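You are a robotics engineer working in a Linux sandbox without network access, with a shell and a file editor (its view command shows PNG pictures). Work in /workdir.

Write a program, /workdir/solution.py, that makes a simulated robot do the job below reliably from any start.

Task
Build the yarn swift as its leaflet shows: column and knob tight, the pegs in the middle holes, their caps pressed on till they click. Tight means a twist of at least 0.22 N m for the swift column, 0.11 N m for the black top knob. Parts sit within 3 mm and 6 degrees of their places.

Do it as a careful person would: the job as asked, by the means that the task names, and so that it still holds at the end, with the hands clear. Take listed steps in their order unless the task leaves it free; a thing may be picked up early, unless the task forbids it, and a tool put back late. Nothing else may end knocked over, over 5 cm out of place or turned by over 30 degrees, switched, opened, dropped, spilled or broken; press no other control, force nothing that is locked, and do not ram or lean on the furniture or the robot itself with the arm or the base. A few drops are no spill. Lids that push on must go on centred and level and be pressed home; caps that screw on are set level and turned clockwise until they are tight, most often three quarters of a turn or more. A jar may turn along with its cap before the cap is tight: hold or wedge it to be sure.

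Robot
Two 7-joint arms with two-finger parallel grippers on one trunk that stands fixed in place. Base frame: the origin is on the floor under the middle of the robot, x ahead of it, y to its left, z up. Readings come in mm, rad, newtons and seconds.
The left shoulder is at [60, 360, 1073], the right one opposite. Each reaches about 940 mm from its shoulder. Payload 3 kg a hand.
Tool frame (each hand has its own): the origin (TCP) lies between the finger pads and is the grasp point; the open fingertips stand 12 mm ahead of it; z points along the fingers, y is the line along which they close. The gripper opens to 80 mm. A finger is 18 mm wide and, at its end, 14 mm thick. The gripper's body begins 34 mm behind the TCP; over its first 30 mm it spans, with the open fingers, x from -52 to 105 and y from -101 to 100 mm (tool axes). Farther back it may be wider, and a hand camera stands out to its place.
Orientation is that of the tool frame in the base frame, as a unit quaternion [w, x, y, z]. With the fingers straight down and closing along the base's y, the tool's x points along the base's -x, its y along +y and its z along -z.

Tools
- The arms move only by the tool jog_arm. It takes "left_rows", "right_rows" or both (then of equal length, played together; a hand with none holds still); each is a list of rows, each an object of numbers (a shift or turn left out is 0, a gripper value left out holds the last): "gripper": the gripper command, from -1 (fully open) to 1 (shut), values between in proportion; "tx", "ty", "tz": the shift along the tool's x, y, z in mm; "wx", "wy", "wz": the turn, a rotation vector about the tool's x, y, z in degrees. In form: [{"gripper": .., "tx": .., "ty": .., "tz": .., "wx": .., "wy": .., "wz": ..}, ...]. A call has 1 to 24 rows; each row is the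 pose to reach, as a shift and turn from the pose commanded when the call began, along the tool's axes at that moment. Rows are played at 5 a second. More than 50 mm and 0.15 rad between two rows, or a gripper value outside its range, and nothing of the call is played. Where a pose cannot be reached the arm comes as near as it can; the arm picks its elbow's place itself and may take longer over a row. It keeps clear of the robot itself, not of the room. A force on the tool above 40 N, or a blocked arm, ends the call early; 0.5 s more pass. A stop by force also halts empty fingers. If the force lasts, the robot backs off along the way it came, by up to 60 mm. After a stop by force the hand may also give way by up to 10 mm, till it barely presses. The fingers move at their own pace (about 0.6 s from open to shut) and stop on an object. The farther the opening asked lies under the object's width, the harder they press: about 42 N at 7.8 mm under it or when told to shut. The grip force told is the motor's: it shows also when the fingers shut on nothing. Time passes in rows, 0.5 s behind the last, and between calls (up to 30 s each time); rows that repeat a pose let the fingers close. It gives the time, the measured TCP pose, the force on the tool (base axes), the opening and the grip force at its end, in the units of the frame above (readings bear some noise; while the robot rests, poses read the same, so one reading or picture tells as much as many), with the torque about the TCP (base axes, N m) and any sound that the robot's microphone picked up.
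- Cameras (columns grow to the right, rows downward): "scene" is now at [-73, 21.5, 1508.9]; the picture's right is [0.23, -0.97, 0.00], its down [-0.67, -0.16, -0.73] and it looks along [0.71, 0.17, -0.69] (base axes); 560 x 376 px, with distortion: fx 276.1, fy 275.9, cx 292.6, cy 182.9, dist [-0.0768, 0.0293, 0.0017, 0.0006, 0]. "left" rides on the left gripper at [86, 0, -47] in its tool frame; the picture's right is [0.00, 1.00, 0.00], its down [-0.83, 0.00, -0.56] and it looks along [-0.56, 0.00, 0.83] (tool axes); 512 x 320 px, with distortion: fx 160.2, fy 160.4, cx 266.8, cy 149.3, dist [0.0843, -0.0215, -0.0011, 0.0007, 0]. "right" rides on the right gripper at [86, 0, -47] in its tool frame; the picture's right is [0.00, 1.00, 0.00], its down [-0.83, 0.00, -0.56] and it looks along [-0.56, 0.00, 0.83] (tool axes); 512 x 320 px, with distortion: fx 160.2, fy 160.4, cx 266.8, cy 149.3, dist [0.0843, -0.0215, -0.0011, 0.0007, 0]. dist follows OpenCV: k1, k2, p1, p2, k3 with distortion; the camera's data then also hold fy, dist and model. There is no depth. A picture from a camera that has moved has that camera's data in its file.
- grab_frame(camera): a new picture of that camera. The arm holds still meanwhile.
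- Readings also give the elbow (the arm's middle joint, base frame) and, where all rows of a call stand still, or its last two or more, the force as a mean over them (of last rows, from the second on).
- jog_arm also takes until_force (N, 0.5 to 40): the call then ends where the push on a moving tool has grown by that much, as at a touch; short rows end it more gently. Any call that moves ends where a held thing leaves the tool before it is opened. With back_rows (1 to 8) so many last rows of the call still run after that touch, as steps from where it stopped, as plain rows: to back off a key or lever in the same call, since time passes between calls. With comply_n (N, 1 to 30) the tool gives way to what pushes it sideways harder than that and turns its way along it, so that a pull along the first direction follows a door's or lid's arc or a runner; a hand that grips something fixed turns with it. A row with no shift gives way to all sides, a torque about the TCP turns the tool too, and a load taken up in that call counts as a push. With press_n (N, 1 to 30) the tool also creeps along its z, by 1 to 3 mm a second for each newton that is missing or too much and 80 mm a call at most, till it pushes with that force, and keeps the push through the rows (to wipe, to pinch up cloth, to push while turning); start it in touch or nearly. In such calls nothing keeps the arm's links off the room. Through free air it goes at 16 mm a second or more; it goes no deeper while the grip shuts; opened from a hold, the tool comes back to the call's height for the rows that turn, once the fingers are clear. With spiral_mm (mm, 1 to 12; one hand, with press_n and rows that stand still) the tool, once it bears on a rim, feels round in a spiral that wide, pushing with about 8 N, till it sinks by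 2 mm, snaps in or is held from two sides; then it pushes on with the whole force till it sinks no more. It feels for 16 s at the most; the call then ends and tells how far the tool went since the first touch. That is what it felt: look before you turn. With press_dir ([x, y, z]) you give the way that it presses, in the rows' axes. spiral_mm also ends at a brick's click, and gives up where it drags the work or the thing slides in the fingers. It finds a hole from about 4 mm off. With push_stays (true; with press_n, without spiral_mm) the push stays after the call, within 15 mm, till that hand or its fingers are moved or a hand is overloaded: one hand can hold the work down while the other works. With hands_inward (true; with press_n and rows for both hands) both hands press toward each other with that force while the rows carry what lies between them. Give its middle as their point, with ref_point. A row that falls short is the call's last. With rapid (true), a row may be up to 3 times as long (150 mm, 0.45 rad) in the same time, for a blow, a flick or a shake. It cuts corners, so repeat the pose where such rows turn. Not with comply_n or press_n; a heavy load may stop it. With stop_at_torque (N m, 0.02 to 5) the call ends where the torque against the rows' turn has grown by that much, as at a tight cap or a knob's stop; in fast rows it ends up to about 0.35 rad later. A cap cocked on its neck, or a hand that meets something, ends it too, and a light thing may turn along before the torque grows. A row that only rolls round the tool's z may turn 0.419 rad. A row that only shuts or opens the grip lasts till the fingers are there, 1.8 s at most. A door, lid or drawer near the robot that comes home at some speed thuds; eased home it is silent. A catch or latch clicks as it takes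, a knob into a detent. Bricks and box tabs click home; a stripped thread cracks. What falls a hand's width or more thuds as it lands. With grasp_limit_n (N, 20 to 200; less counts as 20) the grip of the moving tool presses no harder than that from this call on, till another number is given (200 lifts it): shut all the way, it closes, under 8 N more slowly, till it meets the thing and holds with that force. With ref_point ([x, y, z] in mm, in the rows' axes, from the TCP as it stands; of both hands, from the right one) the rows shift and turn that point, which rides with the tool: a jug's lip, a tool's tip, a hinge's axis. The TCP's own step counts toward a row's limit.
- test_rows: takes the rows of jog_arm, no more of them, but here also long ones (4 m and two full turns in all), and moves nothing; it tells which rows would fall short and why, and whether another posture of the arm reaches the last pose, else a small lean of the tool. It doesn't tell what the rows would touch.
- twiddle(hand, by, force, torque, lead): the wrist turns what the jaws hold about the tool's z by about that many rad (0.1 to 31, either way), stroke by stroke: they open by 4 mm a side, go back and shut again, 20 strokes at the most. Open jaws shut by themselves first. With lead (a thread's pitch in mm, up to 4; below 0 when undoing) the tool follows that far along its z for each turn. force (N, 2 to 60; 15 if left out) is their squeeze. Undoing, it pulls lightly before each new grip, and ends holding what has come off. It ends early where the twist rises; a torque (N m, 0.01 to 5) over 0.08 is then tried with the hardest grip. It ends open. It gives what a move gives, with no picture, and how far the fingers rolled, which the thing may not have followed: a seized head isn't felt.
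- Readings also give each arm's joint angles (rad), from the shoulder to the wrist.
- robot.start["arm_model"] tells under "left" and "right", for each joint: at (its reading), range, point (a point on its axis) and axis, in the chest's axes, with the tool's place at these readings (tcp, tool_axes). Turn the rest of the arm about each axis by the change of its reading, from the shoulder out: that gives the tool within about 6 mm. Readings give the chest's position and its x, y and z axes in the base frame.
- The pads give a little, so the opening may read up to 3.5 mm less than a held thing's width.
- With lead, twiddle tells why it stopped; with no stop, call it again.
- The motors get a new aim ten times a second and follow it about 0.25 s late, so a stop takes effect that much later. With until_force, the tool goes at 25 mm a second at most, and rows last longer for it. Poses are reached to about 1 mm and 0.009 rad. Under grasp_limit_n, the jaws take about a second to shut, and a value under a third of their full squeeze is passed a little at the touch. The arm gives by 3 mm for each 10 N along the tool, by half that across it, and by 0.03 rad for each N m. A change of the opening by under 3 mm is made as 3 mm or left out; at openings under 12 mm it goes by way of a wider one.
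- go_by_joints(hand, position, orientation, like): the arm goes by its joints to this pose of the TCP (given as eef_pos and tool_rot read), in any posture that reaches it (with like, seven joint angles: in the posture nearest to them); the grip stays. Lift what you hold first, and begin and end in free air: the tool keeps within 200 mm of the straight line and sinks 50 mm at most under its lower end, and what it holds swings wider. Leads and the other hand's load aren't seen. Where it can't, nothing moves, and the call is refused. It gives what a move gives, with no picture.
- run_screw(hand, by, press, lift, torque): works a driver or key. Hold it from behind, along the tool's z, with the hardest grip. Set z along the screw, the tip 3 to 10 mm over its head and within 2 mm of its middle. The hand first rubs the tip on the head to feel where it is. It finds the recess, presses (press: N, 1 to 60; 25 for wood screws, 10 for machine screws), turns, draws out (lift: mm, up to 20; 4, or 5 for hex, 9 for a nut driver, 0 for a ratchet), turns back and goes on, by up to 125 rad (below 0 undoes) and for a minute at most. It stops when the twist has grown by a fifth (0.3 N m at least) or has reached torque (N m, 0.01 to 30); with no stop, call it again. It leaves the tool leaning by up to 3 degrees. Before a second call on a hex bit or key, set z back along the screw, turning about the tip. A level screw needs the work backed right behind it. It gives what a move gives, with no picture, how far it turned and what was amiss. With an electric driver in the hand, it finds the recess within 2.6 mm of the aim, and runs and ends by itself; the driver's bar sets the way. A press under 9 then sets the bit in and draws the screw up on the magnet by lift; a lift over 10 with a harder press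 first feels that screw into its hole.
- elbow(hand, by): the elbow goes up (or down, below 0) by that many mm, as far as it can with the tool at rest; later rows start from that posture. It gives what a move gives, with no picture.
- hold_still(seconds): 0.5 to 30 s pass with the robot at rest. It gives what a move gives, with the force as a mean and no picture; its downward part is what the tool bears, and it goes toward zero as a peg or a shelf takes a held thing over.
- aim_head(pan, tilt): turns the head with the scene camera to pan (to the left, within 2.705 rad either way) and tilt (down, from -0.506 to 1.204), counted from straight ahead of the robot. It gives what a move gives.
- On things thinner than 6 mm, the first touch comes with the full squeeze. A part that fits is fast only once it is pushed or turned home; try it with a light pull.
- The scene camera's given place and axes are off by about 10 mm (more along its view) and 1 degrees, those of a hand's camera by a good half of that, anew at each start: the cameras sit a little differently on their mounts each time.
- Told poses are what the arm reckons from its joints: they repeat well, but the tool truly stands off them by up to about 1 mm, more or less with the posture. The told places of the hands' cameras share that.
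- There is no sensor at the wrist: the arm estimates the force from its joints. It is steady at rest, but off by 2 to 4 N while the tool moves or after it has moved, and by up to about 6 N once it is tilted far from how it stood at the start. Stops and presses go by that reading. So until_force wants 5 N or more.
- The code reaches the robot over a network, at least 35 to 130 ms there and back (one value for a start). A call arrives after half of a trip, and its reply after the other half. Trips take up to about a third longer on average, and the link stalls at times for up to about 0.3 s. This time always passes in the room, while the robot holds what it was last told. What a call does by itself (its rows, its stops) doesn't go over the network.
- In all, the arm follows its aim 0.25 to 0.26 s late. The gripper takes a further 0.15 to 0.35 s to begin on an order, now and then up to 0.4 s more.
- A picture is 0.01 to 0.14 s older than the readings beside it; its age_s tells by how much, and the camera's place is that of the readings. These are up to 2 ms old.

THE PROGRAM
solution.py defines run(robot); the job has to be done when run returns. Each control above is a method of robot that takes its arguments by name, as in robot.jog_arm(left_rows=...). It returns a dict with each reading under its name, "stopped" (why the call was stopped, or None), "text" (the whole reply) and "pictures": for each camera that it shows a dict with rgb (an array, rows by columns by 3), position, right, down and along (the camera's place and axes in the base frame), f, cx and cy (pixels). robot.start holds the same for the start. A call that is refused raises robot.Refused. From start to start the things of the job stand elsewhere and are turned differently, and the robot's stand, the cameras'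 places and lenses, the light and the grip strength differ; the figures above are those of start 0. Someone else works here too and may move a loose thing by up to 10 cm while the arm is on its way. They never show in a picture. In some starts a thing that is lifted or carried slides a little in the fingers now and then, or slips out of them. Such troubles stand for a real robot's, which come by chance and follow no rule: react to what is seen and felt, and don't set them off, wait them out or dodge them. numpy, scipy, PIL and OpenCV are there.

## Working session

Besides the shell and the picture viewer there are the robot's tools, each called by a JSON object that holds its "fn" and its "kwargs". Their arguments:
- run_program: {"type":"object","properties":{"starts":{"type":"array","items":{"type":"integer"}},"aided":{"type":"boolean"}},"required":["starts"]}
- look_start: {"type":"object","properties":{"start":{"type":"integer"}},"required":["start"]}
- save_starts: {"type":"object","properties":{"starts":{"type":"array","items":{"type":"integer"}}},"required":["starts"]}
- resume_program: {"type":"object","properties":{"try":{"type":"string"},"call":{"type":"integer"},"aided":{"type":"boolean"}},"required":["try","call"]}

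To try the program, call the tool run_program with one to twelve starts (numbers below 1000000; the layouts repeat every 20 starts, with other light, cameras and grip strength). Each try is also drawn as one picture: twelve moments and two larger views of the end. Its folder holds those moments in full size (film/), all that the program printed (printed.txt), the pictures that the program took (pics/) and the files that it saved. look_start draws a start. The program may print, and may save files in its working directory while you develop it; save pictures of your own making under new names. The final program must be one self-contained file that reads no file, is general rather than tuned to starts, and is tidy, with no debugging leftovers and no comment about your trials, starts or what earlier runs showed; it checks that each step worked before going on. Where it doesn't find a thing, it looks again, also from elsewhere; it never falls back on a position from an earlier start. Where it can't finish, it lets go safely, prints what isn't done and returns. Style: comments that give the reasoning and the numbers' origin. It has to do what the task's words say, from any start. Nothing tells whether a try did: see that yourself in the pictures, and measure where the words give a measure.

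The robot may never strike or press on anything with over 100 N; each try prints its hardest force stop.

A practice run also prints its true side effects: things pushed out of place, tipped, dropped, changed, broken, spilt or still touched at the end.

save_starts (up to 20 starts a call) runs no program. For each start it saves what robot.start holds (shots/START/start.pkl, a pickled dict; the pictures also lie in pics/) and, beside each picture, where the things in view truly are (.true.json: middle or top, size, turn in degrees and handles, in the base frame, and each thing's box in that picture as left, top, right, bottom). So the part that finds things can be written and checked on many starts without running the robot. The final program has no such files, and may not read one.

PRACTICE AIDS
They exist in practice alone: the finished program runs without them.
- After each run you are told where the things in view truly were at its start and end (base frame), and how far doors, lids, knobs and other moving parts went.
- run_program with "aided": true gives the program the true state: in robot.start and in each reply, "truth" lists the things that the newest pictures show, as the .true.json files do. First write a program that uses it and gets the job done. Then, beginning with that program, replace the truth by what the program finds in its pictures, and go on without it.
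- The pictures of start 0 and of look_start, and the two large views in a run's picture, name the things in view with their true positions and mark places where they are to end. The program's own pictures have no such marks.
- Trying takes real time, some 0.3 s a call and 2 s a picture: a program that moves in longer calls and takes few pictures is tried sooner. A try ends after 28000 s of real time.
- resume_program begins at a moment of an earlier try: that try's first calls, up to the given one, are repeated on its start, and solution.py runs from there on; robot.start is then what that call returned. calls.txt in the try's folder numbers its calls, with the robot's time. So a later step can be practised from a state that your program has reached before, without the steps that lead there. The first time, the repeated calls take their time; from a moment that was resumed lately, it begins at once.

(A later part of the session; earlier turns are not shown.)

View /workdir/runs/069_start1022/film.png

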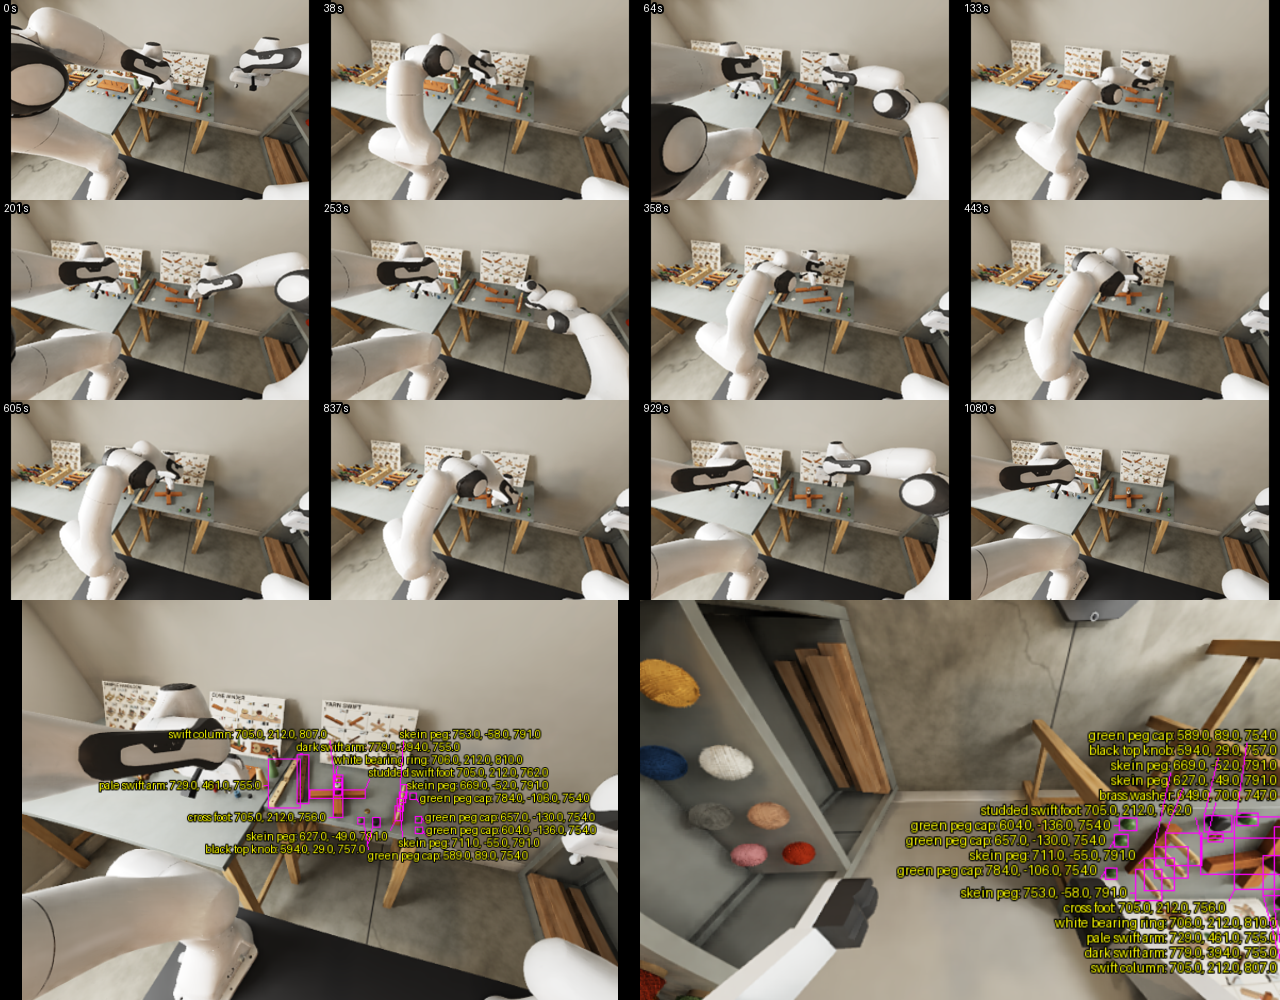

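```bash
cd /workdir && cmp solution.py dev/sol.py && cmp solution.py runs/069_start1013/solution.py && echo same && wc -l src/*.py && ls runs | tail -15 && cat runs/069_start1022/printed.txt | head -80
```

```text
same
   111 src/a_head.py
   186 src/b_parts.py
   134 src/c_view.py
   190 src/d_fit.py
    58 src/e_table.py
   214 src/f_find.py
   244 src/g_arm.py
   182 src/h_room.py
   519 src/i_plan.py
   109 src/j_swift.py
   181 src/k_survey.py
   286 src/l_skills.py
   261 src/m_build.py
   215 src/n_run.py
  2890 total
067_start238
067_start239
068_start228
069_start1012
069_start1013
069_start1014
069_start1015
069_start1016
069_start1017
069_start1018
069_start1019
069_start1020
069_start1021
069_start1022
069_start1023
Trouble: the peg doesn't show where it should be.
The column takes a twist of 0.57 N m.
Trouble: no hand can get the pale arm to its seat.
Trouble: no hand can get the pale arm to its seat.
Trouble: the fingers closed to 30 mm on the column.
Trouble: no hand can get the pale arm to its seat.
Trouble: no hand can get the pale arm to its seat.
Trouble: the peg doesn't show where it should be.
Trouble: no hand can get the pale arm to its seat.
Not done: the pale arm isn't on; the dark arm isn't on; the brass washer isn't on; the black knob isn't on; the peg isn't on; the peg isn't on; the peg isn't on; the peg isn't on; the green cap isn't on; the green cap isn't on; the green cap isn't on; the green cap isn't on.
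```

```bash
cd /workdir && cat src/n_run.py src/m_build.py
```

```text
# ---------------------------------------------------------------------------- the whole job

MOST_STEPS = 100                       # a job that goes smoothly takes about 30
MOST_TROUBLES, MOST_REPEATS = 14, 4    # in all, and of one trouble with no part added meanwhile


class Builder(Fitter):
    """Decides on each next step, and takes stock anew after any trouble."""

    def __init__(self, robot):
        super().__init__(robot)
        self.move = None         # the one under way
        self.unsure = False      # whether things may no longer be where they are thought to be
        self.stuck = False       # whether the last plan found no move
        self.straightened = []   # pegs, once for each time
        self.done = False

    def lay_out(self):
        """Chooses where to build.  A foot that was laid elsewhere counts as loose again."""
        rack = [thing for thing in self.things if thing.kind is RACK]
        loose = [thing for thing in self.things if thing.kind is not RACK]
        self.swift = Swift(choose_site(self.bench, self.hands, rack, loose))

    def next_move(self):
        self.swift.settle()
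        loose, seats = self.loose(), self.swift.empty_seats()
        if all(thing.kind is not seats[0].kind for thing in loose):
            raise Trouble(f"the {seats[0].kind.name} is nowhere to be seen")
        fixed = [thing for thing in self.things if thing not in loose]
        plan = Plan(self.bench, self.hands, fixed, loose, seats)
        # Often a fresh look is enough, so the swift is only moved or begun anew if that failed.
        move = plan.next_move() or (plan.lift() if self.stuck else None)
        if move is None and self.stuck and len(self.swift.built()) < 2 and not self.missing(KIT):
            self.lay_out()
            self.stuck = False
            return self.next_move()
        self.stuck = move is None
        if self.stuck:
            for hand in self.hands:
                hand.mishaps.clear()
            raise Trouble(f"no hand can get the {seats[0].kind.name} to its seat")
        return move

    def make(self, move):
        self.move = move
        try:
            skills = {"mount": self.mount, "drag": self.drag, "lift": self.lift}
            skills.get(move.how, self.carry)(move)
        except Changed:
            pass
        except Trouble:
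            move.hand.mishaps += [move.start, move.end]
            raise

    def straighten(self, pegs):
        """Puts one of these pegs down for setting straight, unless that was done thrice."""
        peg = min(pegs, key=self.straightened.count, default=None)
        if peg is not None and self.straightened.count(peg) < 3:
            self.straightened.append(peg)
            self.unfinished.append(peg)

    def inspect(self):
        """The last look, from all round and from high enough to show the caps."""
        swift = self.swift
        self.refit_swift(self.look_near(swift.foot.place, height=200), *swift.outermost())
        pegs = [part for part in swift.parts if part.kind is PEG]
        self.straighten(swift.leaning or pegs * (abs(swift.askew()) > 4.5 * DEG))
        self.done = not self.unfinished

    def free_hand(self):
        """Puts back what the hand still holds, and lifts it clear of whatever has happened."""
        hand, move = self.busy, self.move
        if hand is None:
            return
        if hand.error(hand.aim) > 15:
            hand.aim = hand.pose.copy()
        if hand.keeps_load():
            hand.retreat(40)
            self.set_down(replace(move, target=move.thing, end=move.start, release=np.eye(4)), True)
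        else:
            self.forgotten += [move.thing] if hand.load else []
            hand.load = None
            hand.grip(min(hand.opening + 10, 80))
        hand.retreat(max(TABLE_Z + 200 - hand.aim[2, 3], 0))

    def check_swift(self, views):
        swift, foot = self.swift, self.swift.foot
        swift.fit(views, self.scene())
        if Evidence(views, foot, self.scene()).denies() and len(swift.built()) > 1:
            starts = [swift.poses_if(foot, guess.pose @ turn) for turn in TURNS[:7:6]
                      for guess in guesses(views, self.bench, STUDDED_FOOT, 3)]
            best_fit(views, [swift.parts], self.scene(), LYING_FLAT, [FROM_AFAR], [{}, *starts])
            swift.fit(views, self.scene())
        for part in swift.outermost():
            if Evidence(views, part, self.scene()).denies():
                self.forget(part)

    def lies_on(self, seat, thing):
        """Whether a thing that was found is on that seat; if so, it is noted there.  A cap on a
        leaning peg is up to 25 off."""
        kind, off = seat.kind, inv(seat.pose) @ thing.pose
        aside = math.hypot(*off[:2, 3])
        height = max(ENTRIES[kind][1], 0) + (7.5 if kind in (PEG, CAP) else 2.5)
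        if aside > (25 if kind is CAP else 4) or not -5 < off[2, 3] < height or tilt_of(off) > 0.35:
            return False
        if kind is PALE_ARM:
            put(self.swift.poses_if(seat, seat.pose @ flat(0, 0, yaw_of(off), 0)))
        seat.present = True
        self.things.append(seat)
        self.straighten([self.swift.bearer[seat]] * (aside > 4))
        self.unfinished += [seat] * (seat not in self.unfinished)
        return True

    def seek(self, views, kind, least):
        """Searches for a part that may lie anyhow, and looks closely at the likeliest place."""
        empty = self.swift.empty_seats()
        seats = [seat for seat in empty if seat.kind is kind is empty[0].kind is not STUDDED_FOOT]
        hints = [raised(seat.pose, height) for seat in seats for height in (0, *ENTRIES[kind])]
        hints += [thing.pose for thing in self.forgotten if thing.kind is kind]
        guess, _ = find_fallen(views, self.bench, kind, self.scene(), hints)
        if guess is None:
            return
        self.things.append(guess)    # the hand has to keep clear of it meanwhile
        try:
            views += self.look_near(guess.middle)
        finally:
            self.things.remove(guess)
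        thing, evidence = find_fallen(views, self.bench, kind, self.scene(), hints + [guess.pose])
        if (thing is None or evidence.merit < least or evidence.seen < 12
                or any(self.lies_on(seat, thing) for seat in seats)):
            return
        if not thing.racked:
            tidy_pose(thing)
            nudge(nearest_views(views, thing), thing, self.scene())
        self.things.append(thing)

    def take_stock(self):
        """Looks the bench over, and searches for whatever isn't where it was."""
        views = [view for hand in self.busy_first() for view in self.overview(hand)]
        if self.swift.built():
            self.check_swift(views)
        for thing in self.loose():
            evidence = self.fit_loose(nearest_views(views, thing), thing, [FROM_NEAR])
            if evidence.seen > 8 and evidence.score < 0.2:
                self.forget(thing)
        # A part's merit is mostly over 0.58, a look-alike's under 0.52; less has to do in the end.
        for least, more in zip((0.58, 0.55, 0.5, 0.45), self.more_views()):
            views += more
            for kind in self.missing(KIT):
                self.seek(views, kind, least)
            if not self.missing(KIT):
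                break
        self.forgotten = []

    def step(self):
        if self.unsure or self.forgotten:
            self.free_hand()
            if self.swift:
                self.take_stock()
            self.unsure = False
        elif self.swift is None:
            self.survey()
            self.lay_out()
        elif self.unfinished:
            self.finish(self.unfinished[0])
        elif self.swift.empty_seats():
            self.make(self.next_move())
            self.straighten(self.swift.leaning)
        else:
            self.inspect()

    def build(self):
        troubles = []
        for _ in range(MOST_STEPS):
            try:
                self.step()
            except (Trouble, self.robot.Refused) as trouble:
                print(f"Trouble: {trouble}.")
                troubles.append((str(trouble), self.swift and len(self.swift.built())))
                self.unsure = True
                if len(troubles) > MOST_TROUBLES or troubles.count(troubles[-1]) > MOST_REPEATS:
                    return
            if self.done:
                return

    def leave(self):
        """Takes the hands away, empty."""
        try:
            if not self.done:
                self.free_hand()
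            self.park(self.busy and self.unseen_room())
        except (Trouble, self.robot.Refused) as trouble:
            print(f"The hand could not be taken all the way back: {trouble}.")

    def report(self):
        if self.swift is None:
            return "Not done: the swift wasn't begun."
        swift = self.swift
        faults = [f"the {part.kind.name} isn't on" for part in swift.empty_seats()]
        faults += [f"the {part.kind.name} isn't home" for part in self.unfinished]
        faults += ["a peg leans"] * len(swift.leaning)
        if self.done and not faults:
            return "The yarn swift is built."
        return "Not done: " + ("; ".join(faults) or "the last check") + "."


def run(robot):
    builder = Builder(robot)
    try:
        builder.build()
    finally:
        builder.leave()
        print(builder.report())


# ---------------------------------------------------------------------------- the leaflet's steps

STROKE = 270 * DEG     # what is left of the last joint's range with room to spare at both ends
# The task asks for 0.22 and 0.11 N m; the knob's is raised to twice the reading's error.
TIGHT = {COLUMN: 0.22, KNOB: 0.14}
GAUGING = 48 * DEG     # the turn over which a twist is read; the shortest stroke is 60 degrees
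RIM_HEIGHT = 52.0      # here the palm is 6 short of pressing on the spindle: 80 + 6 - 34


class Fitter(Handler):
    """Mounts the parts, and presses and screws them home."""

    def __init__(self, robot):
        super().__init__(robot)
        self.unfinished = []    # parts that are on the swift but not yet home

    def reach_for(self, poses, opening, *left_out, cost=0.0):
        """A hand that can take one of these poses, and the best one for it."""
        room = self.room(*left_out)
        for hand in self.busy_first():
            goal = room.best(hand, poses, opening, cost)
            if goal is not None:
                return hand, goal
        raise Trouble(f"no hand can get at the {left_out[0].kind.name}")

    def come_over(self, hand, goal, opening):
        """Brings the open hand to 24 mm over a pose at the swift."""
        goal = raised(goal, 24)
        if apart(hand.aim, goal) < 4:
            hand.move(raised(hand.aim, goal[2, 3] - hand.aim[2, 3]), step=10)
            if abs(hand.opening - opening) > 2:
                hand.grip(opening)
            hand.roll_to(goal)
        else:
            self.go(hand, goal, self.room(), opening)

    def sweep(self, hand, part, height):
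        """The longest clockwise turn that the hand can make over a part: its first pose and its
        angle."""
        poses = flat(*part.place[:2], 0, part.place[2]) @ TURNS @ tool_pose((0, 0, height), 0)
        poses = poses[np.argsort(-hand.side * hand.posture(poses).roll)]
        good = self.room(part).clear(hand, poses, WIDE)
        runs = [list(run) for ok, run in itertools.groupby(range(len(poses)), good.take) if ok]
        run = max(runs, key=len, default=[])
        if len(run) < 5:
            raise Trouble(f"there is no room to turn the {part.kind.name}")
        return poses[run[0]], min((len(run) - 1) * YAWS[1], STROKE)

    def wind_back(self, hand, part, height):
        """Brings the open fingers round a threaded part for a new stroke; returns its angle."""
        start, angle = self.sweep(hand, part, height)
        self.come_over(hand, start, WIDE)
        self.refit_swift([self.look(hand)])
        hand.move(shifted(start, (part.place - start[:3, 3]) * (1, 1, 0)), step=8)
        return angle

    def clutch(self, hand, part, width, limit):
        hand.grip(limit=limit)
        if not -4 < hand.opening - width < 2:
            raise Trouble(f"the fingers closed to {hand.opening:.0f} mm on the {part.kind.name}")

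    def run_down(self, hand, part, angle):
        """One stroke that screws the held part on, at most as far as its seat."""
        pitch = THREADS[part.kind][0]
        advance = min(pitch * angle / math.tau, self.swift.rise[part.kind])
        self.swift.rise[part.kind] -= advance
        self.swift.settle()
        # A push of about 8 N makes the thread take, and keeps the feet from turning along.
        hand.glide(raised(hand.aim, -2.5), 2.5)
        hand.roll(math.tau * advance / pitch, advance)
        hand.grip(WIDE)

    def clutch_rim(self, hand, column):
        """Holds the column by its rim with the palm pressing on the spindle, which keeps the feet
        from turning along.  The fingers slip at 0.27 to 0.45 N m, by the grip's strength.
        Returns how far they can turn."""
        angle = self.wind_back(hand, column, RIM_HEIGHT)
        if not hand.press(29, 10):
            raise Trouble("the palm doesn't meet the column's spindle")
        self.clutch(hand, column, 34, 35)
        return angle

    def clutch_knob(self, hand, knob):
        """The same for the knob, on which the fingers slip at about 0.25 N m.  They push down with
        some 12 N: if they bore the swift's weight, it would spin with the knob still loose."""
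        self.wind_back(hand, knob, KNOB.grip_height)
        self.clutch(hand, knob, KNOB.grip_width, 20)
        hand.glide(raised(hand.aim, -4), 2.5)
        return GAUGING + 5 * DEG    # the push wears off within twice as much slip

    def tighten(self, hand, part):
        """One stroke that ends with the fingers slipping, which spares the thread.  Returns whether
        the part is tight.  With its bias taken off, the arm's reading is good to 0.07 N m."""
        angle = (self.clutch_rim if part.kind is COLUMN else self.clutch_knob)(hand, part)
        hand.roll(angle - GAUGING, step=0.2)
        twist = hand.mean_twist(GAUGING, 24)
        hand.grip(WIDE)
        hand.move(raised(hand.aim, 20), step=5)
        hand.roll(-GAUGING)
        twist -= hand.mean_twist(GAUGING, 24)
        print(f"The {part.kind.name} takes a twist of {twist:.2f} N m.")
        return twist > TIGHT[part.kind]

    def screw_home(self, part):
        kind = part.kind
        hand, _ = self.reach_for(part.pose @ grips(kind), WIDE, part)
        while self.swift.rise[kind] > 0.01:
            angle = self.wind_back(hand, part, kind.grip_height)
            self.clutch(hand, part, kind.grip_width, 20)
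            self.run_down(hand, part, angle)
        if not any(self.tighten(hand, part) for _ in range(6)):
            raise Trouble(f"the {kind.name} doesn't get tight")

    def presses_flush(self, bar):
        """The wide open fingers, one on each half of a bar, push it level and down, and shift it
        to and fro if it catches.  Returns whether it got flush."""
        poses = bar.pose @ TURNS[6::12] @ tool_pose((0, 0, bar.kind.size[2] + 13), 0)
        hand, flush = self.reach_for(poses, 80, bar)
        self.come_over(hand, flush, 80)
        for _ in range(4):
            hand.glide(raised(flush, -4.5), 3, until_force=TOUCH)
            if hand.pose[2, 3] < flush[2, 3] + 1.5:    # the told height can be 1 off
                return True
            caught = raised(flush, hand.pose[2, 3] - 4 - flush[2, 3])
            hand.play([caught @ pose((0, y, 0)) for y in (0, 2, 2, -2, -2, 0, 0)])
        return False

    def lower_anew(self, bar):
        """A bar that has rolled onto one edge of the notch only wedges under a push.  The fingers
        shut on what stands out of it, which levels it, lift it free and let it down again."""
        poses = bar.pose @ TURNS[::12] @ tool_pose((0, 0, bar.kind.size[2] + 13), 0)
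        opening = bar.kind.grip_width + 16
        hand, low = self.reach_for(poses, opening, bar)
        self.come_over(hand, low, opening)
        hand.glide(low, 5, until_force=TOUCH)
        hand.grip()
        if hand.holds(bar.kind):
            hand.move(raised(low, 7), step=3)
            self.feel_in(hand, raised(low, 5), [2.5, 5], CIRCLES)
        hand.grip(opening)

    def lap_home(self, bar):
        """A lapping bar is let go half way down, and may catch there."""
        for _ in range(3):
            if self.presses_flush(bar):
                return
            self.lower_anew(bar)
        raise Trouble(f"the {bar.kind.name} doesn't go flush")

    def let_up(self, hand, cap):
        """The arms rock down by 7 to 11 mm under a cap's push, and must be level again when the
        fingers open, or they throw the peg up.  Ending up to 3 mm too high does no harm."""
        self.swift.settle()
        rest = holding(hand, cap.pose, hand.aim)
        hand.glide(raised(rest, min(hand.pose[2, 3] + 11 - rest[2, 3], 1)), 2)

    def let_go(self, hand, kind):
        """Frees a peg or cap.  One so light can cling to a pad, which would lever it aside and then
        pull it out of its hole.  So the fingers first part a little and slide down beside it, and
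        they don't leave while a cap shows at either of them rather than in the middle."""
        places = [Thing(kind, hand.pose @ pose((0, y, kind.grip_height), DOWN)) for y in (0, 8, -8)]
        for _ in range(3):
            hand.grip(kind.grip_width + 3)
            hand.glide(raised(hand.aim, -2.5), 1)
            hand.grip(kind.grip_width + 16)
            views = [self.look(hand)] if kind is CAP else []
            if max(places, key=lambda place: tint(views, place, [])) is places[0]:
                return

    def press_cap(self, cap):
        """Presses a cap that hasn't clicked with the shut fingers' tips."""
        self.swift.settle()
        poses = cap.pose @ TURNS @ tool_pose((0, 0, CAP.size[2] + 12 + 10), 0)
        hand, over = self.reach_for(poses, 0, cap)
        self.come_over(hand, over, 0)
        hand.move(over, step=8)
        pressed = hand.press(27, 10 + 14)
        hand.glide(raised(over, 2), 1.5)
        if not pressed:
            raise Trouble("the fingers found nothing to press at a cap")

    def swing_back(self, hand):
        """Turns the arms back into place by the peg or cap that the hand holds."""
        askew, centre = self.swift.askew(), self.swift.foot.place
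        angles = np.linspace(0, -askew, 2 + int(abs(askew) / (2 * DEG)))
        way = [pose(swung(hand.aim, centre, angle)[:3, 3], hand.aim[:3, :3]) for angle in angles]
        room = self.room(*self.swift.built())
        if abs(askew) > 2 * DEG and room.clear(hand, np.array(way), hand.opening + 16).all():
            hand.move(*way[1:])
            arm = self.swift.part(PALE_ARM)
            put(self.swift.poses_if(arm, swung(arm.pose, centre, -askew)))

    def set_straight(self, peg):
        """Shuts the fingers round where a peg should stand, which rights it if it is wedged, and
        turns the arms back by it."""
        lean, riders = unit(peg.pose[:3, 2] * (1, 1, 0)), self.swift.with_riders(peg)
        top = [part for part in riders if part.present][-1]
        self.swift.settle()
        poses = top.pose @ grips(top.kind)
        hand, goal = self.reach_for(poses, 76, *riders, cost=8 * np.abs(poses[:, :3, 0] @ lean))
        self.go(hand, raised(goal, 45), self.room(), 76)
        if not hand.glide(goal, 5, until_force=TOUCH):
            raise Trouble("the fingers met something at a peg")
        self.clutch(hand, top, top.kind.grip_width, 20)
        self.swing_back(hand)
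        self.let_go(hand, top.kind)

    def lift(self, move):
        """Carries the whole swift over the loose parts to another place."""
        hand, handle, foot = move.hand, move.thing, self.swift.foot
        self.come_over(hand, move.start, WIDE)
        self.refit_swift([self.look(hand)])
        start = shifted(move.start, (handle.place - move.start[:3, 3]) * (1, 1, 0))
        hand.move(start, step=5, until_force=TOUCH)
        hand.grip()
        if not 3 < hand.opening < handle.kind.grip_width + 2:    # the spindle's thread is 6 wide
            raise Trouble(f"the fingers closed to {hand.opening:.0f} mm on the {handle.kind.name}")
        try:
            hand.move(raised(start, LIFT), raised(move.end, LIFT), step=12)
        finally:
            hand.glide(raised(hand.aim, start[2, 3] - hand.aim[2, 3]), 4, until_force=TOUCH)
            hand.grip(WIDE)
            put(self.swift.poses_if(foot, shifted(foot.pose, (hand.aim - start)[:3, 3])))
        self.refit_swift(self.withdraw(hand, handle))

    def mount(self, move):
        hand, seat, kind = move.hand, move.target, move.thing.kind
        near, angle = self.sweep(hand, seat, kind.grip_height) if kind in THREADS else (move.end, 0)
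        self.take(move)
        if kind is STUDDED_FOOT:
            return self.refit_swift(self.set_down(move), seat)
        clicks = hand.clicks
        self.insert(hand, seat, near)
        if kind is CAP:
            if hand.clicks == clicks:
                hand.press(26, 12)    # it snaps on at 14 to 18 N
            self.let_up(hand, seat)
        self.put_down(hand, seat)
        if kind in (CROSS_FOOT, DARK_ARM, *THREADS) or kind is CAP and hand.clicks == clicks:
            self.unfinished.append(seat)
        if kind in THREADS:
            self.swift.rise[kind] = math.prod(THREADS[kind])
            return self.run_down(hand, seat, angle)
        if kind in (PEG, CAP):
            self.swing_back(hand)
            self.let_go(hand, kind)
        else:
            hand.grip(move.opening)
        if seat not in self.unfinished:
            self.refit_swift(self.withdraw(hand, seat), seat)

    def finish(self, part):
        """Whatever it takes to get a part home that is on its seat."""
        work = {CROSS_FOOT: self.lap_home, DARK_ARM: self.lap_home, COLUMN: self.screw_home,
                KNOB: self.screw_home, PEG: self.set_straight, CAP: self.press_cap}.get(part.kind)
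        if work and part.present:
            work(part)
            self.refit_swift(self.withdraw(self.busy, part), part)
        self.unfinished.remove(part)
```

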